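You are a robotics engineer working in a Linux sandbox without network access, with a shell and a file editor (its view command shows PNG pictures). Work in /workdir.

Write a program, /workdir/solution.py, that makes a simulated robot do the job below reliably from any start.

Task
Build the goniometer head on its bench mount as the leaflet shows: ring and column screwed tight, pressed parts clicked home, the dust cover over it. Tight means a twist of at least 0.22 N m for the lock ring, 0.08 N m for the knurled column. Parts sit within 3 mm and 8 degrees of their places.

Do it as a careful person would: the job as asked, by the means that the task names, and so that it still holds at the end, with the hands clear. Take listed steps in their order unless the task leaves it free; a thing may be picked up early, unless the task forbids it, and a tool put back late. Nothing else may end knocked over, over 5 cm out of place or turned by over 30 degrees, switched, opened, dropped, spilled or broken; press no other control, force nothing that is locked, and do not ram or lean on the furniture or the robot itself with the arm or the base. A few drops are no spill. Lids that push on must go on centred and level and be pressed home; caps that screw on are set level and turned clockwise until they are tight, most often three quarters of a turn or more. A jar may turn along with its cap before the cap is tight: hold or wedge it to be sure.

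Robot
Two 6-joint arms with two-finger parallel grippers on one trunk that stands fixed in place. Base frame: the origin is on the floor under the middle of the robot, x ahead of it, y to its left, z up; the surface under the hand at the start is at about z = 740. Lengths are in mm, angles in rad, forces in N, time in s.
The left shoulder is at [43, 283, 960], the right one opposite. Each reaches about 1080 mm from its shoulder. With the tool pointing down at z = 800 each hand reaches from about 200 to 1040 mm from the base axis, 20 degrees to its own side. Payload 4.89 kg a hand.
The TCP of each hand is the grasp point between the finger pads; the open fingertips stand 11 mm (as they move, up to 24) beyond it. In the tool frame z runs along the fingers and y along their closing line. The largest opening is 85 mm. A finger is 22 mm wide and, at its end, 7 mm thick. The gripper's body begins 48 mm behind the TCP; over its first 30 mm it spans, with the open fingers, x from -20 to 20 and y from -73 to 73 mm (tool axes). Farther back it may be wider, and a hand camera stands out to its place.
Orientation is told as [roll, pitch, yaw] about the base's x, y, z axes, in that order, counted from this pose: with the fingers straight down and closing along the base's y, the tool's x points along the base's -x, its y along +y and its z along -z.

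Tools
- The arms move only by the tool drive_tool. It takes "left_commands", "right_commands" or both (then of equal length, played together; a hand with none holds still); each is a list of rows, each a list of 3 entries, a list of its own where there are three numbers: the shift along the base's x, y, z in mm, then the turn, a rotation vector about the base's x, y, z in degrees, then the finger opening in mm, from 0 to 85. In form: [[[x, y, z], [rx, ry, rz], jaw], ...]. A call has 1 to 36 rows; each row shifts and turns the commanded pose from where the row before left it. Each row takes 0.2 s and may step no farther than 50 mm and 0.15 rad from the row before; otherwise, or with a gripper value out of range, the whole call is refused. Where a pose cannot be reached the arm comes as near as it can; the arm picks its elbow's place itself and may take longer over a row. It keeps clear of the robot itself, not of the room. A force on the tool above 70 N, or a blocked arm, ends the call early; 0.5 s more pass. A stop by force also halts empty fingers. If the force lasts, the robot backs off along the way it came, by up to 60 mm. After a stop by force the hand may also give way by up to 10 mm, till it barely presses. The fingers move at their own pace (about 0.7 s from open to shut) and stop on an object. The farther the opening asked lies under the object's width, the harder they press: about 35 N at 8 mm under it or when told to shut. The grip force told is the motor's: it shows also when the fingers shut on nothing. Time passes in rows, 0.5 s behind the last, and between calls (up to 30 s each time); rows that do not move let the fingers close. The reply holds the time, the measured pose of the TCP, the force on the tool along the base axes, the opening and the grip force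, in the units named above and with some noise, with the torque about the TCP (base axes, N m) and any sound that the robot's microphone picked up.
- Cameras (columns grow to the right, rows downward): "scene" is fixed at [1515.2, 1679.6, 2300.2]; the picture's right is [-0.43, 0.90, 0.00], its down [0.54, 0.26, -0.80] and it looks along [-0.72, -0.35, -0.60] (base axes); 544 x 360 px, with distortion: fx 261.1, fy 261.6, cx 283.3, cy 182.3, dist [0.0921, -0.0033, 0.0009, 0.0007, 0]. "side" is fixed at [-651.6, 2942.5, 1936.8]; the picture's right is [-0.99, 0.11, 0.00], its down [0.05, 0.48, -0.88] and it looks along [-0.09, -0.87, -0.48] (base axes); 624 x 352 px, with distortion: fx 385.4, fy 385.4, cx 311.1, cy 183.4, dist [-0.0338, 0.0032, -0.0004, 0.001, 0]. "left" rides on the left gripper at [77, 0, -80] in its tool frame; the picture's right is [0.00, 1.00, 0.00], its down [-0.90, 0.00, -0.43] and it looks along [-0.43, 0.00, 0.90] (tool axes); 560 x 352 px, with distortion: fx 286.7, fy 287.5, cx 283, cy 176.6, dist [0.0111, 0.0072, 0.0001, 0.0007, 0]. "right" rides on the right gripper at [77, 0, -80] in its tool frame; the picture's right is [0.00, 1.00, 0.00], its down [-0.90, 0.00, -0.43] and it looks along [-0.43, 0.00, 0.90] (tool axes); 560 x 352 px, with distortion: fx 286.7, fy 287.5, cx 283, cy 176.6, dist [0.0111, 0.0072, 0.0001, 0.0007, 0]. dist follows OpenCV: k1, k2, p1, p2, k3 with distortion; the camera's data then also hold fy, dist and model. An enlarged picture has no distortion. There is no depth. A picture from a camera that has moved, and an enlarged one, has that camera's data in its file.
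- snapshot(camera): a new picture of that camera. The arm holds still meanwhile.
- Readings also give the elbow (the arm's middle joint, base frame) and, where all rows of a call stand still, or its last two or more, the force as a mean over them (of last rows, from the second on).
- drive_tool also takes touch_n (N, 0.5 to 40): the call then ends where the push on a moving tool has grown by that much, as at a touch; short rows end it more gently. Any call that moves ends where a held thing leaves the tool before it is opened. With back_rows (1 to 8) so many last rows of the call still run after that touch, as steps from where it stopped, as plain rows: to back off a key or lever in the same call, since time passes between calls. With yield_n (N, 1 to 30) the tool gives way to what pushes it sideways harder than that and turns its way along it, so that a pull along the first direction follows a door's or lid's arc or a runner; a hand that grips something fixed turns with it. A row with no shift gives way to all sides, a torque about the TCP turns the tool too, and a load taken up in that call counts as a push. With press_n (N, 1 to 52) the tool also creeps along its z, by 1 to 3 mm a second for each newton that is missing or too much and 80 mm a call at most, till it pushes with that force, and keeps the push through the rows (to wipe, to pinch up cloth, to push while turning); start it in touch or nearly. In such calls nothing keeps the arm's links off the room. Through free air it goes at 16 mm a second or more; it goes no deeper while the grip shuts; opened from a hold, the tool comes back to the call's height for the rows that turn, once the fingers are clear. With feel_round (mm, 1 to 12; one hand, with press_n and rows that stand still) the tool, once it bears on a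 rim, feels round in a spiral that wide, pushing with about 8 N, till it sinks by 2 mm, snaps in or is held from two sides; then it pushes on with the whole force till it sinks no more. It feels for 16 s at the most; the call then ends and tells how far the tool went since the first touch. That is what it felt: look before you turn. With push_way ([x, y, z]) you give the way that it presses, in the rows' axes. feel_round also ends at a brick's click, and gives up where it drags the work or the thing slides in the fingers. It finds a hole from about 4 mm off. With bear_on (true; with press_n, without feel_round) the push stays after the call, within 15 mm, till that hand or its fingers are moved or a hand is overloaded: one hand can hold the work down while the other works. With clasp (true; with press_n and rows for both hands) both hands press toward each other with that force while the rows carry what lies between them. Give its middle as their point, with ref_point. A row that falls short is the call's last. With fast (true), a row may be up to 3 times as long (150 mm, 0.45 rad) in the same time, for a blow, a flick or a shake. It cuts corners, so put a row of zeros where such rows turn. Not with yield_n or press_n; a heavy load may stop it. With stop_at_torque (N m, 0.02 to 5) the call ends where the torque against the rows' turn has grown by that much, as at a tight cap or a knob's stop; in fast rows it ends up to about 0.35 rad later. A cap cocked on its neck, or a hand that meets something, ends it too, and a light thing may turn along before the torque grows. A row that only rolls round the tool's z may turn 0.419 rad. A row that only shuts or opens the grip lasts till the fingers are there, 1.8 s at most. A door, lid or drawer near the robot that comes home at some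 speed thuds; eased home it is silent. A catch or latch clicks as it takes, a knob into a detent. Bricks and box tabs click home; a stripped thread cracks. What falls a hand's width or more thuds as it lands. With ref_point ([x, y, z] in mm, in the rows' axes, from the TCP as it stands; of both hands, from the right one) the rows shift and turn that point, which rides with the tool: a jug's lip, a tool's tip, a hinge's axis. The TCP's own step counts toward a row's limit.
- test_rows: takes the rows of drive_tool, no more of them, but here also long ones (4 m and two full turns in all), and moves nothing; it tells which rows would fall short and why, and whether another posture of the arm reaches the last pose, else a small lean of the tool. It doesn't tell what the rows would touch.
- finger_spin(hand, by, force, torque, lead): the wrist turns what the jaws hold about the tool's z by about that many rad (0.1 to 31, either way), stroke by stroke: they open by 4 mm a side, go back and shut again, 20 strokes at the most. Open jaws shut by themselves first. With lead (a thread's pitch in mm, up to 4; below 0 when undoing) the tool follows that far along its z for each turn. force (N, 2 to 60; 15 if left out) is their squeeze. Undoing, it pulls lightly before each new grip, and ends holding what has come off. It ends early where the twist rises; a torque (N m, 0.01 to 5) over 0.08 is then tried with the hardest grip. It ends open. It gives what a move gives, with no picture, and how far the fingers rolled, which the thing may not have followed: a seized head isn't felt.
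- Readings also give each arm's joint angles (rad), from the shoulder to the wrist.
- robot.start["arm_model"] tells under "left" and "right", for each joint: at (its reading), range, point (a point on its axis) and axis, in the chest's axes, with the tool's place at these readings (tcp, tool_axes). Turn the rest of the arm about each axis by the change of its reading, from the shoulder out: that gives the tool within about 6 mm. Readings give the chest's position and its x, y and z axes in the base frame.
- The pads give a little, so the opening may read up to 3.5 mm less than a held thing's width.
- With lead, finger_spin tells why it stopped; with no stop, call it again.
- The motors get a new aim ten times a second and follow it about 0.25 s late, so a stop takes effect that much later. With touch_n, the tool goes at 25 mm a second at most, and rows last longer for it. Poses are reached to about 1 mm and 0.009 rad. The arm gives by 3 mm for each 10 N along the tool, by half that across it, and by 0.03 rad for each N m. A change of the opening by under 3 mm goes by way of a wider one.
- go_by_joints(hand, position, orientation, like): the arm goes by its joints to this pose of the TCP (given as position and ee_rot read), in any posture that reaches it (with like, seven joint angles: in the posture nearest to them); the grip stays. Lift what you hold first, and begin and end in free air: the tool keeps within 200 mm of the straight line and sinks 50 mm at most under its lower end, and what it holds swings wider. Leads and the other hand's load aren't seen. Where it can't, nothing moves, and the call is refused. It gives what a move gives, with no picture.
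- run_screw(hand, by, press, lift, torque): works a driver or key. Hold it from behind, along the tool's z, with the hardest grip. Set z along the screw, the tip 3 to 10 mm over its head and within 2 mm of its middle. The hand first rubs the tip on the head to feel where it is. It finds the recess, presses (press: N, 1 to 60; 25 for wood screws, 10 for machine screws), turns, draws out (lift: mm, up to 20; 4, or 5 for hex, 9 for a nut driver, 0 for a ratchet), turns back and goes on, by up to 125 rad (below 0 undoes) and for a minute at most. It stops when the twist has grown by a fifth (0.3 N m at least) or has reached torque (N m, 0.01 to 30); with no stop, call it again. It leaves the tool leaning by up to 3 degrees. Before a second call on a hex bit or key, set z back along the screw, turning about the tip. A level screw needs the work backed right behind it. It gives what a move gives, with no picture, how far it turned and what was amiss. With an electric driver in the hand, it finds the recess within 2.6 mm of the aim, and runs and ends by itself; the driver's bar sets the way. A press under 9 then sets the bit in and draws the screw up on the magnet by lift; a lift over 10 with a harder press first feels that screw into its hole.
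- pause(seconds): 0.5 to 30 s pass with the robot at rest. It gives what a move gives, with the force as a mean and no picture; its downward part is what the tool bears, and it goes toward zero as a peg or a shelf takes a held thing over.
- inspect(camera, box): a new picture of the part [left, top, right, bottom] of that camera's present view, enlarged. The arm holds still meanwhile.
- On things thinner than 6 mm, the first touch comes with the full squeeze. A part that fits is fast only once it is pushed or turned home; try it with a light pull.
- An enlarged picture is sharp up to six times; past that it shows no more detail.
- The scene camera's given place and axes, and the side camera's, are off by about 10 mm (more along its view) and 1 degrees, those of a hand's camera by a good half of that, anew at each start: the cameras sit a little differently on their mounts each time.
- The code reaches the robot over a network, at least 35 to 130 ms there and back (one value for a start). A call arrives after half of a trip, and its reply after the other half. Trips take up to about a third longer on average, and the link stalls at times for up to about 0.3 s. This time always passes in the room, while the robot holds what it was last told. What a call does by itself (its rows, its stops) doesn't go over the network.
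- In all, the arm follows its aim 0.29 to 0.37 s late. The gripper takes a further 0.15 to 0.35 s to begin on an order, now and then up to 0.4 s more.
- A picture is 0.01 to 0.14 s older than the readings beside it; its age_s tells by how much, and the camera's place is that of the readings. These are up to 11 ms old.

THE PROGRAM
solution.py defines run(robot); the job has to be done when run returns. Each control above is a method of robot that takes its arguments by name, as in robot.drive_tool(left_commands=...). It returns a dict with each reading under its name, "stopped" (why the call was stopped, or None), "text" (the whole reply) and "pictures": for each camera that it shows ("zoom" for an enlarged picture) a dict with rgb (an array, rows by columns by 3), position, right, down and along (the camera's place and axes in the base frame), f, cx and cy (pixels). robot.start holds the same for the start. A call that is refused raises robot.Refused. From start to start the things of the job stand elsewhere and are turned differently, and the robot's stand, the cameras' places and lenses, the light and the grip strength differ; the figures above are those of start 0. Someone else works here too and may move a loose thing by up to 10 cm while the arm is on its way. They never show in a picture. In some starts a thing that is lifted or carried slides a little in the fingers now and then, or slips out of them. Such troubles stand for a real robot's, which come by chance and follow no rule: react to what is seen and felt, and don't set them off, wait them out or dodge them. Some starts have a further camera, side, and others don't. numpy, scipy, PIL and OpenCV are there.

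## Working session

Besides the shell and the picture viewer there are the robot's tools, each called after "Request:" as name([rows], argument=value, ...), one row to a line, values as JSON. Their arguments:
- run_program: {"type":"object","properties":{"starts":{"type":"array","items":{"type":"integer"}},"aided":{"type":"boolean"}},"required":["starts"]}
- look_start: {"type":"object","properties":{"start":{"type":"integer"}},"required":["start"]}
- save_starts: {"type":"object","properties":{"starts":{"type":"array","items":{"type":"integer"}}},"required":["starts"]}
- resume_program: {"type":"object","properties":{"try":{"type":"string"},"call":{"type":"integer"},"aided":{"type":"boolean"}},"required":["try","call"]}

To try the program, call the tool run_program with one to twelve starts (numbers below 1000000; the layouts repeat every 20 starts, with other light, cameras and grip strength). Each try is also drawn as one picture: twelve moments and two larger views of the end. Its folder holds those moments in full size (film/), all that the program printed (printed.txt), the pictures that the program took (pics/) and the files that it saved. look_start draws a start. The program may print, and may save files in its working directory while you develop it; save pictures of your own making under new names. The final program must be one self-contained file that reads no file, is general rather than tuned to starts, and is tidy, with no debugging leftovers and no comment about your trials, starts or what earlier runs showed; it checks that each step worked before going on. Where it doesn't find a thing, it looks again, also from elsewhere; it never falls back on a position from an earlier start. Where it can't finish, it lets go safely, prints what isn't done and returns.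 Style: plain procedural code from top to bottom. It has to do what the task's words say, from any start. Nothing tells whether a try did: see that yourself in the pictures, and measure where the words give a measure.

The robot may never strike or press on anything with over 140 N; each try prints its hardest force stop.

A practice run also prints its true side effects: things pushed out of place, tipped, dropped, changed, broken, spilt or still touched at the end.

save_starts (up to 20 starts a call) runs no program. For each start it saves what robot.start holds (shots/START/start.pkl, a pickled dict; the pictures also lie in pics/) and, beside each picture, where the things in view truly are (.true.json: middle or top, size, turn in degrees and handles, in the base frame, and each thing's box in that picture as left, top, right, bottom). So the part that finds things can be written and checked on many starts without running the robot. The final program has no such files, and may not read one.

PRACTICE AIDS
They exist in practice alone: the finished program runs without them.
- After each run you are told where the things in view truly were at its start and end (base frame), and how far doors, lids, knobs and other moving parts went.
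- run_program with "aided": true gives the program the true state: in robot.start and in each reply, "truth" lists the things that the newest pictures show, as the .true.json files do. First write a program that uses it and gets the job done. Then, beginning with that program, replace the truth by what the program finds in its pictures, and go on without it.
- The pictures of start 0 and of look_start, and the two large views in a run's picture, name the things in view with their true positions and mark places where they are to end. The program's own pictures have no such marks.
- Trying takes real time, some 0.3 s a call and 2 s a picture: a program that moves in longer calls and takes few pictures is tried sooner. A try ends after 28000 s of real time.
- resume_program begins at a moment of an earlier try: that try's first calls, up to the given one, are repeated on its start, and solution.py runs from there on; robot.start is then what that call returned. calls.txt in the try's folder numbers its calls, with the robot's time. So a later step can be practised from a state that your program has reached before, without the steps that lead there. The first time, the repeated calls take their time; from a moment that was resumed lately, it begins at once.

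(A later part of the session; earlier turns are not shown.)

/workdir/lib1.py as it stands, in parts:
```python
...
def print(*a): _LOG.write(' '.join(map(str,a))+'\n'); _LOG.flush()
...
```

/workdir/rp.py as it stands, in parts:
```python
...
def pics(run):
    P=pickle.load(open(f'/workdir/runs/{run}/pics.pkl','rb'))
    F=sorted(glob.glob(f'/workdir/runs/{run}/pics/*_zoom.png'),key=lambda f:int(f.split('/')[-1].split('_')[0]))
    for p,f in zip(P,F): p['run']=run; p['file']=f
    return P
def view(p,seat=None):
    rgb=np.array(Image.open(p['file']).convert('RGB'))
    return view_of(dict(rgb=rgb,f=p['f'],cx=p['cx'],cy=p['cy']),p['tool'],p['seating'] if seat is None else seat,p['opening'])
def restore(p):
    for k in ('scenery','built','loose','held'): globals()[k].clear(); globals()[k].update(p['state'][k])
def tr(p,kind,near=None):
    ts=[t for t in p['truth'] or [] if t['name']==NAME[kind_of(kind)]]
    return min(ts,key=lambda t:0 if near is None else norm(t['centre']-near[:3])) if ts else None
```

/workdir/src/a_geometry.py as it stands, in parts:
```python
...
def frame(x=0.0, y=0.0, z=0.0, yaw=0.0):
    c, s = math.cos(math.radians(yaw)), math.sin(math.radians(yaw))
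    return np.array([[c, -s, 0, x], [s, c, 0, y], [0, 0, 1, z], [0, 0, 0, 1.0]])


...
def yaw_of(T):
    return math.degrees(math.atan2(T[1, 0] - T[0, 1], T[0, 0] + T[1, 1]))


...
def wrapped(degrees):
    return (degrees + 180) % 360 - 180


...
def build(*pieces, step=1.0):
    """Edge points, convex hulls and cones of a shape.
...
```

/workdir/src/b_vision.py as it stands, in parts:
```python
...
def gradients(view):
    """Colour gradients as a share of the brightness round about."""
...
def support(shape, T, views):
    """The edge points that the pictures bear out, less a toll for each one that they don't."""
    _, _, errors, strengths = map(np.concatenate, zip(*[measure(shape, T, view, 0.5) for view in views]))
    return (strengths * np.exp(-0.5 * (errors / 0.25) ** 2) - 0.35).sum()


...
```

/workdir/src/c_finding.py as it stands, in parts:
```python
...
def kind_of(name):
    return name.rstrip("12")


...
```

```bash
cd /workdir; cat src/g_*.py; cat tail.py
```

```text
# ---------------------------------------------------------------- building the head

# For each part: what it sits on, its pose there, and two heights above that seat: where it first meets the head,
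# and where it stops unless it is screwed in. Last, the force (N) to press it with.
SEATS = dict(
    base=("mount", frame(z=32), 6, 0, 6), ring=("mount", frame(z=26), 18, 4, 5), rail=("base", frame(z=24), 6, 0, 18),
    lower=("rail", frame(z=7), 0, 0, 0), pin1=("rail", frame(0, 21.6, 1), 5, 0, 14),
    upper=("lower", frame(z=12), 0, 0, 0), pin2=("lower", frame(-21.6, 0, 6), 5, 0, 14),
    column=("upper", frame(z=12), 8, 4.5, 5), cup=("column", frame(z=24), 6, 0, 14),
    sample=("cup", frame(z=10), 4, 0, 3), cover=("mount", frame(z=12), 132, 0, 3),
)
CLICKING = ("rail", "pin1", "pin2", "cup")
RUNS = dict(lower=np.array([0, -1.0, 0]), upper=np.array([1.0, 0, 0]))   # the way that each slide is pushed on
RUN_IN = 33
TWISTS = dict(ring=(0.22, 0.42), column=(0.08, 0.17))   # N m: what is asked for, and what is aimed at
THREAD = 4 * 2 * np.pi


def seat_of(name):
    return built[SEATS[name][0]] @ SEATS[name][1]


def seat_goals(name):
    """The poses in which a part counts as fitted, each with the way that leads to it."""
    turn = 180 if name == "upper" else 15 if kind_of(name) in ROUND and name != "base" else 360
    before = [frame(*(-RUNS[name] * far)) for far in (RUN_IN, RUN_IN / 2)] if name in RUNS else []
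    return [(0, [seat_of(name) @ T @ frame(yaw=yaw) for T in before + [frame(z=SEATS[name][3])]]) for yaw in range(0, 360, turn)]


def head_top():
    return max(put(T, SHAPES[kind_of(name)]["points"])[:, 2].max() for name, T in built.items())


def screened(view, name):
    """The view with the fitted parts and the load counted as things that hide the named one."""
    blockers = [(SHAPES[kind_of(other)]["hulls"], T) for other, T in built.items() if other != name]
    if held:
        blockers.append((SHAPES[kind_of(held["name"])]["hulls"], pose_of(held["hand"]) @ held["pose"]))
    gradients(view)
    return dict(view, blockers=view["blockers"] + blockers)


def carry_along(name, change):
    """Notes that a fitted part has moved, and with it all that was fitted after it."""
    for other in list(built)[list(built).index(name):]:
        built[other] = change @ built[other]


def measure_head(hand, top):
    """Looks where the mount and the parts on it stand now, since the mount can slide. Returns the picture."""
    shape, slack = SHAPES["mount"], (20, 20, 0.005, 1e-4, 1e-4, 0.1)
    for wide in (False, True, False):
        mount = built["mount"]
        view = look_at(hand, put(mount, [*(ring_of(8) * 50 + 12 * UP), (top + 15 - BOARD_Z) * UP]), 110 if wide else 8)
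        seen = screened(view, "mount")
        T, match = fit(shape, mount, [seen], slack)
        if match < 0.5:
            turns = [mount @ frame(yaw=yaw) for yaw in range(-45, 46, 5)]
            for _, start in locate(shape, turns, seen, *((110, 1.7) if wide else (25, 0.6)))[:3]:
                T, match = max((T, match), fit(shape, start, [seen], slack), key=lambda f: f[1])
        if match > 0.3:
            carry_along("mount", T @ inv(mount))
            if not wide:
                break
    else:
        raise Setback("the mount is not to be seen")
    for name in [name for name in built if name in ("rail", "lower", "upper")]:
        T, match = fit(SHAPES[name], built[name], [screened(view, name)], (0.3, 0.3, 0.002, 1e-4, 1e-4, 0.02), (1.5, 1, 0.6, 0.4))
        if match > 0.3:
            turn = rotation_of(T @ inv(built[name]))[2]
            carry_along("rail", turned(turn * UP * (1 if name == "rail" else 0.5), built["mount"][:3, 3]))
    return view


def hover(name, hand, spin):
    """Holds a part above and behind its seat, and measures both. Returns the pose in which it is to end."""
    goal = seat_of(name) @ spin
    tool = frame(z=max(head_top() + 12 - goal[2, 3], 25)) @ goal @ inv(held["pose"])
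    away = (goal[:3, 3] - (tool @ CAMERA)[:3, 3]) * [1, 1, 0]
    tool = frame(*(away / norm(away) * (15 + np.abs(SHAPES[kind_of(name)]["points"][:, :2]).max()))) @ tool
    travel(hand, cleared(hand, tool, 6))
    if has_slid(hand):
        raise Setback("it has slid in the fingers")
    measure_head(hand, head_top())
    return seat_of(name) @ spin


def bring(hand, pose):
    """Takes the held part across to above a pose, then down to it, and sets its foot exactly."""
    tool = pose @ inv(held["pose"])
    move(hand, at_least(tool, aim[hand][2, 3]), step=15, rest=1)
    if move(hand, tool, step=5, rest=2, touch_n=4):
        home_in(hand, tool, held["pose"][:3, 3])


def short_of(hand, goal):
    """Where the held part's foot is, counted from the goal."""
    return put(pose_of(hand) @ held["pose"], (0, 0, 0)) - goal[:3, 3]


def press(hand, force, **options):
    """Pushes down, lightly at first and giving way sideways in between, until a click is heard or nothing sinks any more."""
    snaps = now["snaps"]
    for push in (min(force, 6), force, force, force):
        relax(hand, across=UP)
        height = pose_of(hand)[2, 3]
        drive(hand, [], 8, press_n=9 if options else push, push_way=[0, 0, -1], **options)
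        if now["snaps"] > snaps or not options and push == force and pose_of(hand)[2, 3] > height - 0.7:
            break
        options = {}


def wiggle(hand, goal, force):
    """Turns a keyed part to and fro under a push until its key drops in."""
    for degrees in (6, -12, 18, -24, 12):
        there = turned(np.radians(degrees) * UP, goal[:3, 3]) @ aim[hand]
        drive(hand, way(hand, aim[hand], there, 1, 0.02), press_n=force, push_way=[0, 0, -1], stop_at_torque=0.12)
        if short_of(hand, goal)[2] < 1.3:
            break


def insert(name, hand, spin):
    """Lowers a part onto its peg, thread or recess and presses it home. True once it is there."""
    _, _, entry, rest, push = SEATS[name]
    slack = 3.5 if name == "cover" else 1.3
    for _ in range(2):
        goal, snaps = hover(name, hand, spin), now["snaps"]
        if kind_of(name) == "pin":
            away = (goal[:3, 3] - built[SEATS[name][0]][:3, 3]) * [1, 1, 0]
            bring(hand, frame(*(0.9 * away / norm(away) + 15 * UP)) @ goal)
            shift(hand, -7 * UP, step=2, touch_n=3)
        bring(hand, frame(z=entry + 3 - rest) @ goal)
        shift(hand, -(short_of(hand, goal)[2] + 1.2) * UP, step=5 if name == "cover" else 2, rest=2, touch_n=3)
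        if now["snaps"] == snaps and (name in CLICKING or short_of(hand, goal)[2] > slack):
            press(hand, push)
        for remedy in ("feel", "wiggle", "feel") if name in ("base", "rail") else ("feel",):
            if now["snaps"] > snaps or short_of(hand, goal)[2] < slack:
                break
            if remedy == "wiggle":
                wiggle(hand, goal, push)
            elif name not in ("base", "rail") or short_of(hand, goal)[2] > 4:
                press(hand, push, feel_round=2.5)
        relax(hand)
        if now["snaps"] > snaps:
            return True
        has_slid(hand)
        if short_of(hand, goal)[2] < slack + 1.2 * (name in CLICKING):
            return True
        shift(hand, (entry + 6 - rest - short_of(hand, goal)[2]) * UP, step=4)
    return False


def slide_on(name, hand, spin):
    """Sets a slide down in front of its dovetail and pushes it along towards the wall. True once the dovetail holds it."""
    for attempt in range(3):
        goal = hover(name, hand, spin)
        run = seat_of(name)[:3, :3] @ RUNS[name]
        start = frame(*(-RUN_IN * run)) @ goal
        bring(hand, frame(z=3) @ start)
        shift(hand, -(short_of(hand, goal)[2] + 1.5 * attempt) * UP, step=1, rest=2, touch_n=3)
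        relax(hand)
        for left in (29, 26, 22, 15, 8, 3, 1.5, 0, -1, -2, -3):
            shift(hand, (-short_of(hand, goal) @ run - left) * run, step=3, rest=3)
            if -force_on(hand) @ run > (4.5 if short_of(hand, goal) @ run > -1.3 else 7):
                break
            relax(hand, across=run)
        relax(hand)
        if short_of(hand, goal) @ run > -22:
            return True
        shift(hand, -(short_of(hand, start) @ run + 1) * run, step=3)
    return False


def where_on_head(name, hand):
    """Looks at a part that has been let go on the head. Returns its offset from its seat, or None if it isn't there."""
    kind, (x, y, z) = kind_of(name), seat_of(name)[:3, 3]
    turn = yaw_of(aim[hand] @ DOWN) if tilt_of(aim[hand] @ DOWN) < 20 else 0
    top = max(head_top(), z + SHAPES[kind]["points"][:, 2].max())
    travel(hand, cleared(hand, frame(x, y, top + 45, turn) @ frame(-10) @ DOWN, 6), 85, lowest=830)
    view = screened(measure_head(hand, top), name)
    shape, seat = SHAPES[kind], seat_of(name)
    if name in RUNS:
        starts, slack = [frame(*(-far * RUNS[name])) for far in range(0, RUN_IN + 3, 3)], (1, 1, 0.005, 1e-4, 1e-4, 0.02)
    else:
        starts, slack = [frame(z=z) for z in (0, 2, 4, 6, 8)], (0.1, 0.1, 2, 1e-4, 1e-4, 0.02)
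    T, match = max((fit(shape, seat @ start, [view], slack, (1.5, 1, 0.6, 0.5)) for start in starts), key=lambda f: f[1])
    body = painted(kind, T, view) > 0
    share = colours(view)[COLOUR[kind]][body].sum() / max(body.sum(), 1)
    return put(inv(seat), T[:3, 3]) if share > 0.35 and match > (0.45 if COLOUR[kind] == "grey" else 0.1) else None


def search_head(name):
    """Looks whether a part has stayed somewhere on the head, off its seat. True if so, and then it is on the map again."""
    kind, point = kind_of(name), np.r_[built["mount"][:2, 3], head_top() - 5]
    shape, views, poses, found = SHAPES[kind], [screened(view, name) for view in two_views(point, 50)], [], []
    for way, lean in itertools.product(resting_ways(kind), [np.zeros(3), *ring_of(6) * 0.3]):
        for yaw in range(0, 1 if kind in ROUND and abs(way[2, 2]) > 0.99 else 360, 12):
            T = turned(lean) @ frame(yaw=yaw) @ way
            poses.append(frame(*(point + 8 * UP - middle_of(name, T))) @ T)
    for _, T in locate(shape, poses, dict(views[0], blockers=[]), 42, 0.7)[:12]:
        sight = middle_of(name, T) - views[0]["T"][:3, 3]
        T = locate(shape, [frame(*(sight * far / norm(sight))) @ T for far in range(-12, 66, 4)], views[1], 3)[0][1]
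        T, match = fit(shape, T, views, (20, 20, 20, 0.3, 0.3, 1), (3, 2, 1.2, 0.8, 0.6, 0.6))
        if all(kind_of(other) != kind or norm(middle_of(other, there) - middle_of(name, T)) > 9 for other, there in built.items()):
            found.append((match * np.mean([likeness(kind, T, view) for view in views]), T))
    match, T = max(found, key=lambda f: f[0], default=(0, None))
    if match > 0.2:
        T = likeliest(kind, T, views, (20, 20, 20, 0.3, 0.3, 1))[0]
        loose[name] = keyed(T, views) if kind == "base" else T
    return match > 0.2


def nudge_home(name, hand, offset):
    """Pushes a slide, or presses a part that clicks, the rest of its way with the shut fingers."""
    T = seat_of(name) @ frame(*offset)
    top = SHAPES[kind_of(name)]["points"][:, 2].max() if name != "rail" else 12
    if name in RUNS:
        tool = T @ frame(*(-27 * RUNS[name] + 4 * UP), 90 * (name == "upper")) @ DOWN @ frame(z=-fingertip(0))
    else:
        tool = T @ frame(z=top + 4) @ DOWN @ frame(z=-fingertip(0))
    travel(hand, frame(z=20) @ tool, 0, lowest=830)
    move(hand, tool, step=5, rest=2, touch_n=4)
    if name in RUNS:
        run = T[:3, :3] @ RUNS[name]
        shift(hand, (5 - offset @ RUNS[name]) * run, step=2, rest=2, touch_n=6)
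        shift(hand, -3 * run)
    else:
        shift(hand, -6 * UP, step=2, touch_n=3)
        press(hand, 24)
    shift(hand, 25 * UP, step=6)


def roll(hand, angle, step, lead=0.0, **options):
    """Turns the tool clockwise (rad) about its axis. Returns how far it went, and whether nothing stopped it."""
    before, count = now[hand + "_joint angles"][6], math.ceil(abs(angle) / step)
    poses = [aim[hand] @ frame(0, 0, lead * part / (2 * np.pi), math.degrees(part)) for part in np.linspace(0, angle, count + 1)[1:]]
    free = drive(hand, poses, **options)
    return SIDE[hand] * (before - now[hand + "_joint angles"][6]), free


def tighten(hand, name, room):
    """Turns on in small steps, by room (rad) at most. Returns how far it went, and whether the twist came up."""
    (least, wanted), twists, angle = TWISTS[name], [0, 0], 0.0
    while angle < room - 0.1 and len(twists) < 18:
        angle += roll(hand, 0.05, 0.05)[0]
        twists.append(now[hand + "_moment"][2])
        if np.mean(twists[-3:]) > wanted or len(twists) > 11 and np.mean(twists[-5:]) > 1.2 * least:
            return angle, True
        if len(twists) > 8 and np.mean(twists[-3:]) < 0.5 * least:
            break
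    return angle, False


def screw_tight(name, hand, height):
    """Turns the ring or the column down its thread, stroke by stroke. True once it has taken the twist that is asked for."""
    _, width, *_, tips = GRIPS[name][0]
    x, y, z = seat_of(name)[:3, 3] + (tips + fingertip(width)) * UP
    left, tight = THREAD if height > 2.5 else 0.0, False
    travel(hand, frame(x, y, z + 34, yaw_of(aim[hand] @ DOWN)) @ DOWN, width + 9, rest=0, lowest=830)
    while left > -THREAD and not tight:
        set_jaw(hand, width + 9)
        roll(hand, SIDE[hand] * now[hand + "_joint angles"][6] - 2.88, 0.41)
        tool = frame(x, y, z + max(left, 0) / (2 * np.pi), yaw_of(aim[hand] @ DOWN)) @ DOWN
        move(hand, tool, step=5, rest=2, touch_n=4)
        home_in(hand, tool, within=(0.8, 0.8, 2))
        set_jaw(hand, 0)
        if abs(now[hand + "_opening"] - width) > 4:
            raise Setback("the fingers did not close on it")
        if name == "ring":
            shift(hand, -1.2 * UP)   # a light push keeps the mount from turning along
        room = 5.7
        while room > 0.5 and not tight:
            angle, step = (min(room, left - 3), 0.41) if left > 3.5 else (room, 0.05)
            angle, free = roll(hand, angle, step, 1, stop_at_torque=0.55 * TWISTS[name][0] + 0.052)
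            more, tight = (0.0, False) if free else tighten(hand, name, room - angle)
            left, room = left - angle - more, room - angle - more
    withdraw(hand, width + 9)
    return tight


def make_fast(name, hand, snaps):
    """Checks a part that has been let go on the head, and finishes what is left: pushing, pressing or screwing."""
    tight = False
    for attempt in range(4):
        offset = where_on_head(name, hand)
        if offset is None:
            return False
        if name in TWISTS:
            if tight and offset[2] < 2.5:
                return True
            tight = screw_tight(name, hand, offset[2])
        elif name in RUNS:
            if -offset @ RUNS[name] < 0.9 + 0.4 * attempt:
                return True
            nudge_home(name, hand, offset)
        elif name in CLICKING:
            if now["snaps"] > snaps or attempt > 1 and offset[2] < 1.5:
                return True
            nudge_home(name, hand, offset)
        elif offset[2] < (5 if name == "cover" else 3):
            return True
    return False


def hold_for(name):
    """A hold with which a part can go straight to its seat, or None. A base's key can't be made out while it lies."""
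    if name == "base" and tilt_of(loose[name]) > 40:
        return None
    return plan(name, seat_goals(name)) or plan(name, seat_goals(name), 0.4)


def make_room_for(name):
    """Moves a part that can't be fitted from where it lies or, if it can't be gripped at all, its nearest neighbour."""
    if not set_aside(name):
        gaps = {other: norm(T[:2, 3] - loose[name][:2, 3]) - SHAPES[kind_of(other)]["radius"] for other, T in loose.items()}
        del gaps[name]
        if min(gaps.values(), default=math.inf) < 90:
            neighbour = min(gaps, key=gaps.get)
            find(neighbour)
            set_aside(neighbour)


def fit_on(name):
    """Finds a part, carries it to the head and makes it fast there. True once that is seen to be so."""
    hand, snaps, on_head = None, 0, False
    tried.clear()
    spots_used.clear()
    for attempt in range(12):
        try:
            if hand and name not in loose:
                on_head = norm(aim[hand][:2, 3] - built["mount"][:2, 3]) < 100
                if on_head and make_fast(name, hand, snaps):
                    built[name] = seat_of(name)
                    return True
            hand, on_head = None, on_head and name != "cover" and search_head(name)
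            if not on_head:
                if attempt % 4 == 3:
                    survey()
                if name != "cover" and "cover" in loose and norm(loose["cover"][:2, 3] - built["mount"][:2, 3]) < 150:
                    find("cover")
                    set_aside("cover")
                find(name)
            for _ in range(3):
                chosen = hold_for(name)
                if chosen is None or pick(name, *chosen[:4]):
                    break
            if not held:
                make_room_for(name)
                continue
            hand, snaps = chosen[0], now["snaps"]
            if not (slide_on if name in RUNS else insert)(name, hand, inv(seat_of(name)) @ chosen[4]):
                raise Setback("it would not go home")
            withdraw(hand, held["width"] + 7)
        except Setback as why:
            print(f"{name}: {why}")
            back_off()
    return False


def back_off():
    """After a setback: puts back what is still held, and lifts the hands clear."""
    for hand in SIDE:
        try:
            if held.get("hand") == hand:
                shift(hand, 15 * UP, step=5)
                put_down(hand, held["origin"])
        except Setback:
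            pass
        if aim[hand][2, 3] < 950:
            withdraw(hand, now[hand + "_opening"] + 8)
            move(hand, at_least(aim[hand], 950))


def run(robot):
    now.update(robot.start, robot=robot, lenses=robot.start["pictures"], snaps=0)
    for hand in SIDE:
        aim[hand], jaw[hand], seating[hand] = pose_of(hand), 85, np.eye(4)
    try:
        if get_bearings():
            for name in ORDER:
                if not fit_on(name):
                    break
    except (Setback, LookupError, robot.Refused) as why:
        print(f"Stopped: {why!r}")
        back_off()
    for hand in SIDE:
        move(hand, at_least(aim[hand], 1040))
    missing = [name for name in ORDER if name not in built]
    print("Not done: " + ", ".join(missing) if missing else "The head is built and covered.")


# ================================================================ DEV ONLY
import pickle as _pk, time as _tm, traceback as _tb, copy as _cp, base64 as _b64
np.set_printoptions(precision=1, suppress=True, linewidth=220)
_D = dict(n=0, depth=0, pics=[], f=None, cur='')
_NAME={'base':'head base','ring':'lock ring','rail':'rail plate','lower':'lower slide','upper':'upper slide','pin':'stop pin','column':'knurled column','cup':'pin cup','sample':'orange sample pin','cover':'dust cover','mount':'bench mount'}
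def _log(*a):
    if _D['f'] is None: _D['f'] = open('log.txt', 'w')
    _D['f'].write(' ' * _D['depth'] + ' '.join(str(x) for x in a) + '\n'); _D['f'].flush()
def _v(x, p=1): return '[' + ' '.join(('%.*f' % (p, k)).replace('-0.0 ', '0 ') for k in x) + ']'
def _p(T): return '%s y%.1f t%.1f' % (_v(T[:3, 3]), yaw_of(T), tilt_of(T))
def _err(name, T):
    k = kind_of(name); P = SHAPES[k]['points']; c = put(T, (P.min(0) + P.max(0)) / 2)
    ts = [t for t in now.get('truth') or [] if t['name'] == _NAME[k]]
    if not ts: return ''
    t = min(ts, key=lambda t: norm(c - t['centre']))
    return 'ERR%s dyaw%.1f tilt%.0f/%s' % (_v(c - t['centre']), wrapped(yaw_of(T) - t['yaw'] - 90), tilt_of(T), t.get('tilt'))
_ask = ask
_LIMIT = 2300
def ask(control, **a):
    _D['n'] += 1
    if now['clock'] > _LIMIT: raise TimeoutError('dev limit')
    try: _ask(control, **a)
    except Setback: 
        _log('#%d LOST' % _D['n'], now['text'][-200:].replace('\n', ' | ')); raise
    if control == 'inspect': return
    hand = next((h for h in SIDE if h + '_commands' in a), held.get('hand', _D.get('hand', 'left'))); _D['hand'] = hand
    s = ''
    if control == 'drive_tool':
        rows = a[hand + '_commands']
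        s = '%s%d d%s r%s j%.0f ' % (hand[0], len(rows), _v(np.sum([r[0] for r in rows], 0)), _v(np.sum([r[1] for r in rows], 0), 0), rows[-1][2])
        s += ' '.join('%s=%s' % kv for kv in a.items() if 'commands' not in kv[0] and kv[0] != 'push_way')
    else: s = control
    extra = [l for l in now['text'].split('\n') if l and not l.startswith(('left_', 'right_', 'clock', 'chest', 'truth')) and 'joints allow' not in l]
    extra = ' '.join(extra).replace('the force on the tool changed by as much as was asked', 'TOUCH')
    if 'TOUCH' in extra: extra = 'TOUCH' + (' snap' if 'snap' in extra else '')
    part = ''
    if held.get('hand') == hand and _D['cur'] in SEATS and SEATS[_D['cur']][0] in built:
        o = put(inv(seat_of(_D['cur'])), (pose_of(hand) @ held['pose'])[:3, 3])
        if norm(o) < 60: part = 'P' + _v(o)
    _log('#%d t%.0f' % (_D['n'], now['clock']), s, '>', _v(now[hand + '_position']), part, 'F' + _v(now[hand + '_contact_force']), 'Mz%.2f' % now[hand + '_moment'][2], 'op%.1f/%.0f' % (now[hand + '_opening'], now[hand + '_grip_force']), extra[:170])
_picture = picture
def picture(hand, box):
    v = _picture(hand, box)
    _D['pics'].append(dict(n=_D['n'], hand=hand, f=v['f'], cx=v['centre'][0] + 0.5, cy=v['centre'][1] + 0.5, tool=pose_of(hand), opening=now[hand + '_opening'], seating=seating[hand].copy(),
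        state=_cp.deepcopy(dict(scenery=scenery, built=built, loose=loose, held=held)), truth=now.get('truth'), by=[f.name for f in _tb.extract_stack()[:-1] if f.name not in ('w', 'run', '<module>')][-4:], cur=_D['cur']))
    _log('#%d pic' % _D['n'], hand, _D['pics'][-1]['by'][-2:])
    return v
def _wrap(name, before=lambda *a, **k: '', after=lambda r, *a, **k: r):
    f = globals()[name]
    def w(*a, **k):
        _log('@' + name, before(*a, **k)); _D['depth'] += 1; t0 = _tm.process_time()
        try: r = f(*a, **k)
        except Exception as e:
            _D['depth'] -= 1; _log('!' + name, repr(e)); raise
        _D['depth'] -= 1
        _log('=' + name, after(r, *a, **k), 'cpu%.0f' % (_tm.process_time() - t0)); return r
    globals()[name] = w
def _stock(): return ' | '.join('%s %s %s' % (n, _p(T), '') for n, T in loose.items())
def _heldinfo():
    if not held: return ''
    return 'held %s %s' % (_v(held['pose'][:3, 3]), _v(np.degrees(rotation_of(held['pose'] @ inv(_D.get('hp', held['pose'])))))) + ' ' + _err(held['name'], pose_of(held['hand']) @ held['pose'])
def _plan(c, name, *a):
    if not c: return None
    hand, grip, w, o, goal = c
    return '%s w%d+%d tip%s yaw%d/%d lean%d/%d' % (hand, w, o - w, _v(put(grip, [0, 0, fingertip(w)])), yaw_of(loose[name] @ grip @ DOWN), yaw_of(goal @ grip @ DOWN), tilt_of(loose[name] @ grip @ DOWN), tilt_of(goal @ grip @ DOWN))
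def _fit_on(name):
    _D['cur'] = name
    _pk.dump(dict(n=_D['n'], scenery=scenery, built=built, loose=loose, aim=aim, jaw=jaw, seating=seating, leads=leads, false_leads=false_leads,
                  now={k: v for k, v in now.items() if k not in ('robot', 'pictures', 'lenses')}, lenses={h: dict(now['lenses'][h], rgb=now['lenses'][h]['rgb'].shape) for h in SIDE}), open('state_%s.pkl' % name, 'wb'))
    _pk.dump(_D['pics'], open('pics.pkl', 'wb'))
    return '%s t%.0f call %d' % (name, now['clock'], _D['n'])
def _picked(name, hand, grip, *a):
    _D['hp'] = inv(grip); return name
_wrap('get_bearings', after=lambda r: '%s mount %s leaflet %s | %s' % (r, _p(built['mount']) if r else '', _p(scenery['leaflet']) if 'leaflet' in scenery else None, _stock()))
_wrap('calibrate_camera', lambda h: h, lambda r, h: '%s %s %s mount %s %s' % (r, _v(seating[h][:3, 3]), _v(np.degrees(rotation_of(seating[h])), 2), _p(built['mount']), _err('mount', built['mount'])))
_wrap('survey', after=lambda r: _stock())
_wrap('identify', lambda k, T: k + ' ' + _p(T), lambda r, k, T: r and '%s %s %s' % (r[0], _p(r[1]), _err(*r)))
_wrap('plan', lambda n, *a: n, _plan)
_wrap('pick', _picked, lambda r, *a: '%s %s' % (r, _heldinfo()))
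_wrap('has_slid', after=lambda r, h: '%s %s' % (r, _heldinfo()))
_wrap('measure_head', after=lambda r, h, top: ' | '.join('%s %s %s' % (n, _p(built[n]), _err(n, built[n])) for n in dict.fromkeys(['mount', list(built)[-1]])))
_wrap('where_on_head', after=lambda r, n, h: None if r is None else _v(r) + ' truth: ' + _err(n, seat_of(n)))
_wrap('search_head', after=lambda r, n: r and '%s %s' % (_p(loose[n]), _err(n, loose[n])))
_wrap('fit_on', _fit_on)
for _n in ('insert', 'slide_on', 'screw_tight', 'set_aside', 'put_down', 'nudge_home', 'back_off', 'wiggle'):
    if _n in globals(): _wrap(_n)
for _n in ('fit', 'likeliest'):
    def _mk(f, nm):
        def w(*a, **k):
            r = f(*a, **k)
            caller = _tb.extract_stack(limit=3)
            if any(c.name in ('pick', 'measure_head', 'where_on_head', 'has_slid', 'look_again', 'search_head') for c in caller[-2:-1]) or caller[-2].name.startswith('<') and caller[0].name in ('pick', 'where_on_head', 'has_slid', 'look_again'):
                _D.setdefault('m', []).append(round(r[1], 2))
            return r
        return w
    globals()[_n] = _mk(globals()[_n], _n)
_log0 = _log
def _log(*a):
    m = _D.pop('m', None)
    if m: _log0('~', m)
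    _log0(*a)
_run = run
_RESUME = None
def run(robot):
    try:
        if _RESUME:
            S = _pk.loads(_b64.b64decode(_RESUME))
            for k in ('scenery', 'built', 'loose', 'aim', 'jaw', 'seating'): globals()[k].update(S[k])
            leads[:] = S['leads']; false_leads[:] = S['false_leads']; _D['n'] = 0
            lenses = {h: dict(l, rgb=np.zeros(l['rgb'], np.uint8)) for h, l in S['lenses'].items()}
            st = dict(S['now']); st.update(robot.start); st['pictures'] = lenses
            robot.start.update(st)
            keep = _cp.deepcopy({k: S[k] for k in ('aim', 'jaw', 'seating')})
            def gb():
                for k in keep: globals()[k].update(keep[k])
                return True
            fo = fit_on
            globals().update(get_bearings=gb, fit_on=lambda name: name in built or fo(name))
        _run(robot)
    except Exception:
        _log(_tb.format_exc()); print(_tb.format_exc()[-(40 if 'dev limit' in _tb.format_exc() else 500):])
    finally:
        _log('END t%.0f calls %d' % (now['clock'], _D['n']))
        _pk.dump(_D['pics'], open('pics.pkl', 'wb'))
```

```bash
cd /workdir; cat rp.py dev.py tw.py w13.py L.sh mkf.py; ls runs | tail -60 | tr '\n' ' '
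```

```text
from dev import *
from PIL import Image
def pics(run):
    P=pickle.load(open(f'/workdir/runs/{run}/pics.pkl','rb'))
    F=sorted(glob.glob(f'/workdir/runs/{run}/pics/*_zoom.png'),key=lambda f:int(f.split('/')[-1].split('_')[0]))
    for p,f in zip(P,F): p['run']=run; p['file']=f
    return P
def view(p,seat=None):
    rgb=np.array(Image.open(p['file']).convert('RGB'))
    return view_of(dict(rgb=rgb,f=p['f'],cx=p['cx'],cy=p['cy']),p['tool'],p['seating'] if seat is None else seat,p['opening'])
def restore(p):
    for k in ('scenery','built','loose','held'): globals()[k].clear(); globals()[k].update(p['state'][k])
def tr(p,kind,near=None):
    ts=[t for t in p['truth'] or [] if t['name']==NAME[kind_of(kind)]]
    return min(ts,key=lambda t:0 if near is None else norm(t['centre']-near[:3])) if ts else None
import glob,pickle,time,sys
exec(''.join(open(f).read() for f in sorted(glob.glob('/workdir/src/*.py'))))
np.set_printoptions(precision=2,suppress=True,linewidth=200)
if 'PAD' not in globals(): PAD=120
CAM0=frame(77,0,-80); CAM0[:3,:3]=Rotation.from_matrix(np.array([[0,1,0],[-0.9028,0,-0.43],[-0.43,0,0.9028]]).T).as_matrix()
def vw(l,D=np.eye(4)):
    return view_of(l['pic'],l[l['hand']],D,l.get('open',(85,85))[l['hand']=='right'])
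STARTS=(100,101,103,104,106,107,109,114,115,116,117,118)
def data(k): return pickle.load(open(f'/workdir/runs/013_start{k}/log.pkl','rb'))
def draw(items,view,k=1,gamma=0.7,flip=True):
    m=cv2.resize((255*(view['rgb'][:,:,::-1]/255.)**gamma).astype(np.uint8),None,fx=k,fy=k,interpolation=cv2.INTER_CUBIC)
    for shape,T in items:
        W,N,e,s=measure(shape,T,view,0.4)
        for (u,v),g in zip(project(view,W),s):
            cv2.circle(m,(int((u+0.5)*k*16-8),int((v+0.5)*k*16-8)),12,(0,255,0) if g>0.5 else (255,0,255),-1,cv2.LINE_AA,4)
    return m[::-1,::-1].copy() if flip else m
def ortho(view, T, box, scale=14, gamma=0.7, grid=5):
    x0,x1,y0,y1=box
    X,Y=np.meshgrid(x0+(np.arange(int((x1-x0)*scale))+0.5)/scale, y1-(np.arange(int((y1-y0)*scale))+0.5)/scale)
    uv=project(view,put(T,np.dstack([X,Y,0*X]))).astype(np.float32)
    m=cv2.remap(view['rgb'],uv[...,0],uv[...,1],cv2.INTER_CUBIC)[:,:,::-1]
    m=(255*(m/255.)**gamma).astype(np.uint8).copy(); o=m.copy()
    for k in range(int(math.ceil(x0/grid))*grid,int(x1)+1,grid):
        u=int((k-x0)*scale); cv2.line(o,(u,0),(u,9999),(0,0,255),1); cv2.putText(m,str(k),(u+1,10),0,0.35,(255,0,0),1); cv2.putText(o,str(k),(u+1,10),0,0.35,(255,0,0),1)
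    for k in range(int(math.ceil(y0/grid))*grid,int(y1)+1,grid):
        u=int((y1-k)*scale); cv2.line(o,(0,u),(9999,u),(0,0,255),1); cv2.putText(m,str(k),(1,u-1),0,0.35,(255,0,0),1); cv2.putText(o,str(k),(1,u-1),0,0.35,(255,0,0),1)
    return cv2.addWeighted(m,0.65,o,0.35,0)
from mont import mont
NAME={'base':'head base','ring':'lock ring','rail':'rail plate','lower':'lower slide','upper':'upper slide','pin':'stop pin','column':'knurled column','cup':'pin cup','sample':'orange sample pin','cover':'dust cover','mount':'bench mount'}
KIND={v:k for k,v in NAME.items()}
def truth_pose(t):
    n=KIND[t['name']]; o={'rail':(0,4.25),'lower':(-4.25,0)}.get(n,(0,0))
    return frame(*t['centre'][:2],t['foot_top_z'][0],t['yaw']+90)@frame(-o[0],-o[1])
def centre_of(kind,T):
    P=SHAPES[kind]['points']; return put(T,(P.min(0)+P.max(0))/2)
def survey(k,calibrated=True):
    L=data(k); Ds=pickle.load(open('/workdir/D.pkl','rb'))
    t=[vw(l,Ds[k,l['hand']] if calibrated else np.eye(4)) for l in L if l['tag']=='survey']
    return L,[stitched(t[i:i+4]) for i in range(0,16,4)]
import re,sys,glob
for d in sorted(sum([glob.glob('runs/%s_*'%r) for r in sys.argv[1:]],[])):
    try: t=open(d+'/log.txt').read()
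    except: continue
    for part in ('ring','column'):
        m=re.search(r'@fit_on %s .*?(?=@fit_on|\Z)'%part,t,re.S)
        if not m: continue
        s=m.group(0); tw=[]
        for l in s.split('\n'):
            if re.search(r'[lr]1 d\S+ \S+ \S+ r\[-?0 -?0 -3\]',l): tw.append(re.search(r'Mz(\S+)',l).group(1)[1:]); g=re.search(r'op\S+/(\d+)',l).group(1)
        y=re.findall(r'=measure_head mount \[.*?\] y(\S+)',s)
        if tw: print(d[5:].replace('start',''),part[:3],g,' '.join(tw),'| yaw',y[0],y[-1])
from rp import *
run,name=sys.argv[1:3]; ims=[]
P=pics(run)
for p in P:
    if p['cur']==name and len(ims)<6:
        restore(p); v=view(p); 
        T=loose.get(name) if not held else p['tool']@held['pose']
        ims.append(cv2.resize(draw([(SHAPES[kind_of(name)],T)] if T is not None else [],v),(480,300)))
        print(p['n'],p['by'],scenery['board'][:3,3],yaw_of(scenery['board']))
ims+=[ims[0]*0]*(-len(ims)%3)
cv2.imwrite('v.png',np.vstack([np.hstack(ims[i:i+3]) for i in range(0,len(ims),3)]))
#!/bin/bash
# L.sh run part [from to]: compact log of one part's step
awk -v p="$2" '/^@fit_on/{on=($2==p)} on' runs/$1/log.txt | grep -v " pic " | sed -E 's/(left|right) joints allow.*\]//; s/ r\[-?0 -?0 -?0\]//; s/-0\.0([] ])/0\1/g; s/\.0([] ])/\1/g; s/ cpu[0-9]$//; s/  +/ /g; s/ t[0-9]+ / /; s/> \[[^]]*\] P/P/; s/d\[0 0 0\] //' | sed -n "${3:-1},${4:-9999}p" | cut -c1-170
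# appends fault injection to the dev build: mkf.py "4:base,upper" "5:ring,jam_lower" ...
import sys,lay
T={}
for a in sys.argv[1:]:
    k,f=a.split(':'); T[int(k)]=([t['centre'][:2] for t in lay.truth(int(k)) if 'board' not in t['name'] and 'mount' not in t['name']],f.split(','))
open('solution.py','a').write('''
_TABLE = %r
_FAULTS = None
_ask2 = ask
def ask(control, **a):
    global _FAULTS
    if _FAULTS is None:
        seen = [t['centre'][:2] for t in now['robot'].start.get('truth') or []]
        k = max(_TABLE, key=lambda k: sum(any(norm(np.subtract(c, s)) < 3 for s in seen) for c in _TABLE[k][0]))
        _FAULTS = list(_TABLE[k][1]); _D['rng'] = np.random.default_rng(int(abs(now['left_position'][0] * 10))); _log('FAULTS', k, _FAULTS)
    callers = [f.name for f in _tb.extract_stack()]
    if held and control == 'drive_tool' and held['name'] in _FAULTS and 'hover' in callers and 'travel' in callers:
        key = held['hand'] + '_commands'; rows = a[key]; _FAULTS.remove(held['name'])
        k = max(1, int(len(rows) * _D['rng'].uniform(0.3, 0.8))); still = [[0, 0, 0], [0, 0, 0]]
        _ask2(control, **{key: rows[:k]})
        _log('DROP', held['name'], _p(pose_of(held['hand']) @ held['pose']))
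        now['robot'].drive_tool(**{key: [still + [held['width'] + 10]]})
        return _ask2(control, **{key: [still + [0]]})
    if held and control == 'drive_tool' and held['name'] + '!' in _FAULTS and 'bring' in callers:
        key = held['hand'] + '_commands'; _FAULTS.remove(held['name'] + '!'); still = [[0, 0, 0], [0, 0, 0]]
        b = _D['rng'].uniform(0, 6.28); d = np.r_[built['mount'][:2, 3] - (pose_of(held['hand']) @ held['pose'])[:2, 3] + _D['rng'].uniform(7, 13) * np.array([np.cos(b), np.sin(b)]), 0]
        _ask2(control, **{key: [[(d / 4).tolist(), [0, 0, 0], 0]] * 4})
        _log('DROP', held['name'], _p(pose_of(held['hand']) @ held['pose']))
        now['robot'].drive_tool(**{key: [still + [held['width'] + 10]]})
        return _ask2(control, **{key: [still + [0]]})
    return _ask2(control, **a)
_shift = shift
def shift(hand, by, *a, **k):
    if held and 'jam_' + held['name'] in _FAULTS and _tb.extract_stack(limit=2)[0].name == 'slide_on' and abs(by[2]) < 0.1:
        if put(inv(seat_of(held['name'])), (pose_of(hand) @ held['pose'])[:3, 3]) @ RUNS[held['name']] > -21: return True
    return _shift(hand, by, *a, **k)
''' % T)
012_start59 012_start79 013_start100 013_start101 013_start103 013_start104 013_start106 013_start107 013_start109 013_start114 013_start115 013_start116 013_start117 013_start118 014_start19 015_start19 015_start22 015_start25 015_start30 016_start200 016_start201 016_start202 016_start203 016_start206 016_start207 016_start209 016_start214 016_start215 016_start216 016_start217 016_start218 017_start220 017_start223 017_start226 017_start229 017_start234 017_start236 017_start237 017_start238 018_start223 018_start236 019_start244 019_start245 019_start248 019_start250 019_start251 019_start252 019_start253 019_start255 020_start251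 021_start229 022_start261 022_start262 022_start264 022_start267 022_start268 022_start271 022_start272 022_start273 023_start271 
```

```bash
cd /workdir; export OMP_NUM_THREADS=1 OPENBLAS_NUM_THREADS=1; nproc; cat > w17.py <<'E'
from rp import *
LABEL = build(box(-51.3, -41.7, -15.15, 15.15, 12.2, 12.3))
for run in sys.argv[1:]:
    try: P=pics(run)
    except Exception as e: continue
    out=[]
    for p in P:
        if p['by'][-2:-1]==['measure_head'] or 'measure_head' in p['by']:
            restore(p); t=tr(p,'mount')
            if not t: continue
            v=view(p); aim_=p['tool']
            bl=[(SHAPES[kind_of(o)]["hulls"], T) for o,T in built.items() if o!='mount']
            if held: bl.append((SHAPES[kind_of(held["name"])]["hulls"], p['tool']@held['pose']))
            gradients(v); seen=dict(v,blockers=v['blockers']+bl)
            T,m=fit(SHAPES['mount'],built['mount'],[seen],(20,20,0.005,1e-4,1e-4,0.1))
            if m<0.3: continue
            sup=np.array([support(LABEL,T@frame(yaw=y),[seen]) for y in range(-30,31)])
            y=sup.argmax()-30; e0=wrapped(yaw_of(T)-t['yaw']-90)
            e0=(e0+45)%90-45
            if abs(e0)>2 or abs(y)>1: out.append('%s:e%.0f turn%d s%.0f/%.0f'%(p['cur'],e0,y,sup.max(),sup[30]))
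            else: out.append('%.0f'%sup[30])
    print(run,' '.join(out))
E
ls runs | grep -E "^0(16|17|19|22)" | xargs -P 4 -n 4 python3 w17.py | cut -c1-900
```

```text
1
016_start215 70 60 58 59 68 55 62 63 60 60 63 44 42 60 74 45 64
016_start207 68 74 62 70 69 48 69 68 64 74 77 76 75 65 83 63 76 75 cup:e0 turn-30 s0/0 83
016_start209 73 83 69 86 74 69 84 75 61 82 86 88 64
016_start201 52 62 54 67 58 61 71 67 61 59 63 54 42 58 73 64 76 65 54 68
016_start202 58 62 55 61 67 60 45 56 48 62 66 57 43 71 79 57 67 59 58 69 62
016_start203 14 40 70 73 75 63 86 88 82 63 65 46 38 86 93 55 67 52 60 66
017_start220 49 53 50 61 52 49 62 53 39 56 52 45 39 53 63 44 53 49 cup:e0 turn-30 s0/0 59 44 52 43 54
017_start223 23 32 66 67 68 65 75 80 71 74 79 78 78 64 85 64 73 67 65 66 74 79 66 80 68 82
017_start226 57 65 54 62 67 51 61 48 65 48 67 74 60 50 pin2:e-1 turn-30 s0/0 87 59 72 72 64 76 68 71
017_start229 58 65 42 67 71 42 70 67 51 68 75 64 54 pin2:e-0 turn-30 s0/0 94 66 74 72 65 82 74 78 68 86
017_start234 86 81 73 78 79 47 rail:e3 turn9 s-7/-13 69 58 67 71 82 85 63 78 column:e-0 turn-30 s0/0 88 87 57 70 62 71 55 75
017_start236 46 50 46 51 55 51 81 60 53 47 87 49 40 pin2:e0 turn-30 s0/0 67 47 56 57 47 58 76 84
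017_start237 64 70 59 67 69 70 66 60 61 61 68 64 64 69 67 66 68 85 61 71 64 65 73 68 75 61 81
017_start238 49 57 63 65 64 38 67 73 68 51 53 54 53 65 65 46 58 49 47 59 48 56 46 57
019_start244 64 68 73 55 60 63 59 49 68 64 65 74 66 68 77 69 83 58 75 64 63 74 66 63 73 57 85
019_start245 67 73 62 63 71 66 78 72 55 41 54 59 57 56 89 pin2:e-1 turn-30 s0/0 75 65 82 75 71 84 72 80 85 67 89
019_start248 61 72 60 71 70 61 59 79 63 51 75 58 65 58 51 58 75 67
019_start250 57 64 44 59 58 51 66 48 61 46 63 70 51 36 34 60 77 50 66 57 59
019_start251 50 57 42 63 ring:e5 turn-4 s47/-10 45 rail:e-3 turn0 s-5/-5 49 35 58 64 53 57 54 46
019_start252 60 base:e0 turn16 s-8/-14 -13 base:e2 turn26 s9/-20 base:e0 turn21 s-14/-14 11 10 base:e1 turn18 s1/-17 base:e2 turn24 s16/-19
019_start253 69 74 71 67 65 82 61 73 77 59 73 81 73 67 78 69 88 65 79 69 80
019_start255 64 60 63 56 62 63 45 80 76 78 79 85 50 42 45 73 95 90 69 87 79 74 87 75 85 69 88
022_start261 62 73
022_start262 80 90 52 64 62 59 rail:e0 turn-11 s0/0 91 63 61 86 89 56 52 66 62 70 77 91 80 57 68 84 85 77 86
022_start264 47 31 74 79 79 75 55 rail:e-0 turn-30 s0/0 86 89 84 72 83 51 48 95 pin2:e-1 turn-30 s0/0 94 64 80 69 81 89 66 81 63 84
022_start267 56 57 60 51 52 53 59 75 68 68 69 75 48 41 40 68 47 60 58 cup:e0 turn-30 s0/0 59 65 75 62 87
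022_start268 80 80 68 84 79 72 72 75 65 65 77 71 68 62 78 56 66 76 91 91 58 65 67 61 67 57 80
022_start271 57 68 52 64 ring:e16 turn-16 s54/-30 rail:e16 turn-16 s15/-14 rail:e15 turn-15 s59/-27 54 49 41 53 40 62 68 58 69 50 40 pin2:e-0 turn-30 s0/0 77 55 70 62 51 61 58 67 53 73
022_start272 48 60 31 60 56 24 60 60 57 59 57 56 42
022_start273 40 58 41 59 39 ring:e0 turn-30 s0/0 57 56 65 55 54 43 67 66 50 41 60 75 33 71 54 68 59 58 70 69 57 67 53 67
```

```bash
cd /workdir; python3 tw.py 016 017 019 022 | grep " rin " | cut -c1-200
```

```text
016_201 rin 23 .20 .16 .33 .26 .30 .29 .48 | yaw -0.1 -0.2
016_202 rin 36 .23 .28 .32 .40 | yaw -0.0 -0.2
016_203 rin 40 .09 .05 .17 .27 .10 .10 .02 .45 .43 .47 | yaw -0.0 -6.4
016_207 rin 37 .22 .27 .27 .25 .29 .47 | yaw -0.1 -0.4
016_209 rin 21 .19 .25 .30 .31 .33 .38 | yaw -0.3 -0.7
016_215 rin 37 .19 .21 .24 .27 .38 .47 | yaw -0.3 -0.6
017_220 rin 30 .21 .28 .22 .32 .41 .45 | yaw -0.1 -0.4
017_223 rin 26 .21 .20 .25 .32 .32 .41 | yaw -0.1 -0.4
017_226 rin 28 .22 .24 .29 .23 .24 .33 .37 .44 | yaw -0.1 -0.3
017_229 rin 21 .10 .28 .34 .37 .24 .18 .14 .23 .41 .47 | yaw -0.1 -0.2
017_234 rin 28 .24 .26 .31 .35 .42 | yaw -0.2 -0.3
017_236 rin 21 .11 .17 .33 .34 .40 | yaw -0.2 -0.1
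017_237 rin 38 .11 .21 .04 .28 .38 .41 | yaw -0.0 -1.0
017_238 rin 35 .20 .23 .30 .37 .38 | yaw 0.1 -0.1
019_244 rin 38 .16 .30 .34 .32 .35 | yaw -0.1 -0.4
019_245 rin 33 .17 .19 .22 .34 .39 .48 | yaw 0.0 -0.5
019_248 rin 41 .06 .17 .30 .31 .25 .41 .47 | yaw 0.0 -1.8
019_250 rin 20 .28 .30 .27 .41 .40 | yaw -0.1 -0.4
019_251 rin 41 .23 .09 .23 .17 .34 .37 .31 | yaw -0.1 -8.6
019_253 rin 30 .21 .19 .35 .28 .19 .29 .42 .47 | yaw -0.1 -0.6
019_255 rin 41 .26 .11 .17 .26 .34 .35 .52 | yaw -0.2 -1.0
022_262 rin 30 .21 .25 .29 .34 .38 .40 .48 .55 | yaw -0.0 -0.4
022_264 rin 22 .27 .23 .31 .38 .44 .45 | yaw -0.1 -0.3
022_267 rin 24 .15 .19 .25 .40 .42 .44 .48 | yaw -0.1 -0.3
022_268 rin 43 .24 .23 .10 .41 .22 .41 .52 .41 | yaw -0.2 -2.1
022_271 rin 34 .04 .16 .33 .30 .23 .34 .41 .09 .13 .27 .10 .17 .11 .37 .35 .45 | yaw -0.0 2.3
022_272 rin 41 .25 .16 .31 .27 .39 .39 .44 .49 | yaw -0.0 -0.4
022_273 rin 40 .22 .15 .37 .33 .47 .45 .20 .45 .51 .59 | yaw -0.1 -1.1
```

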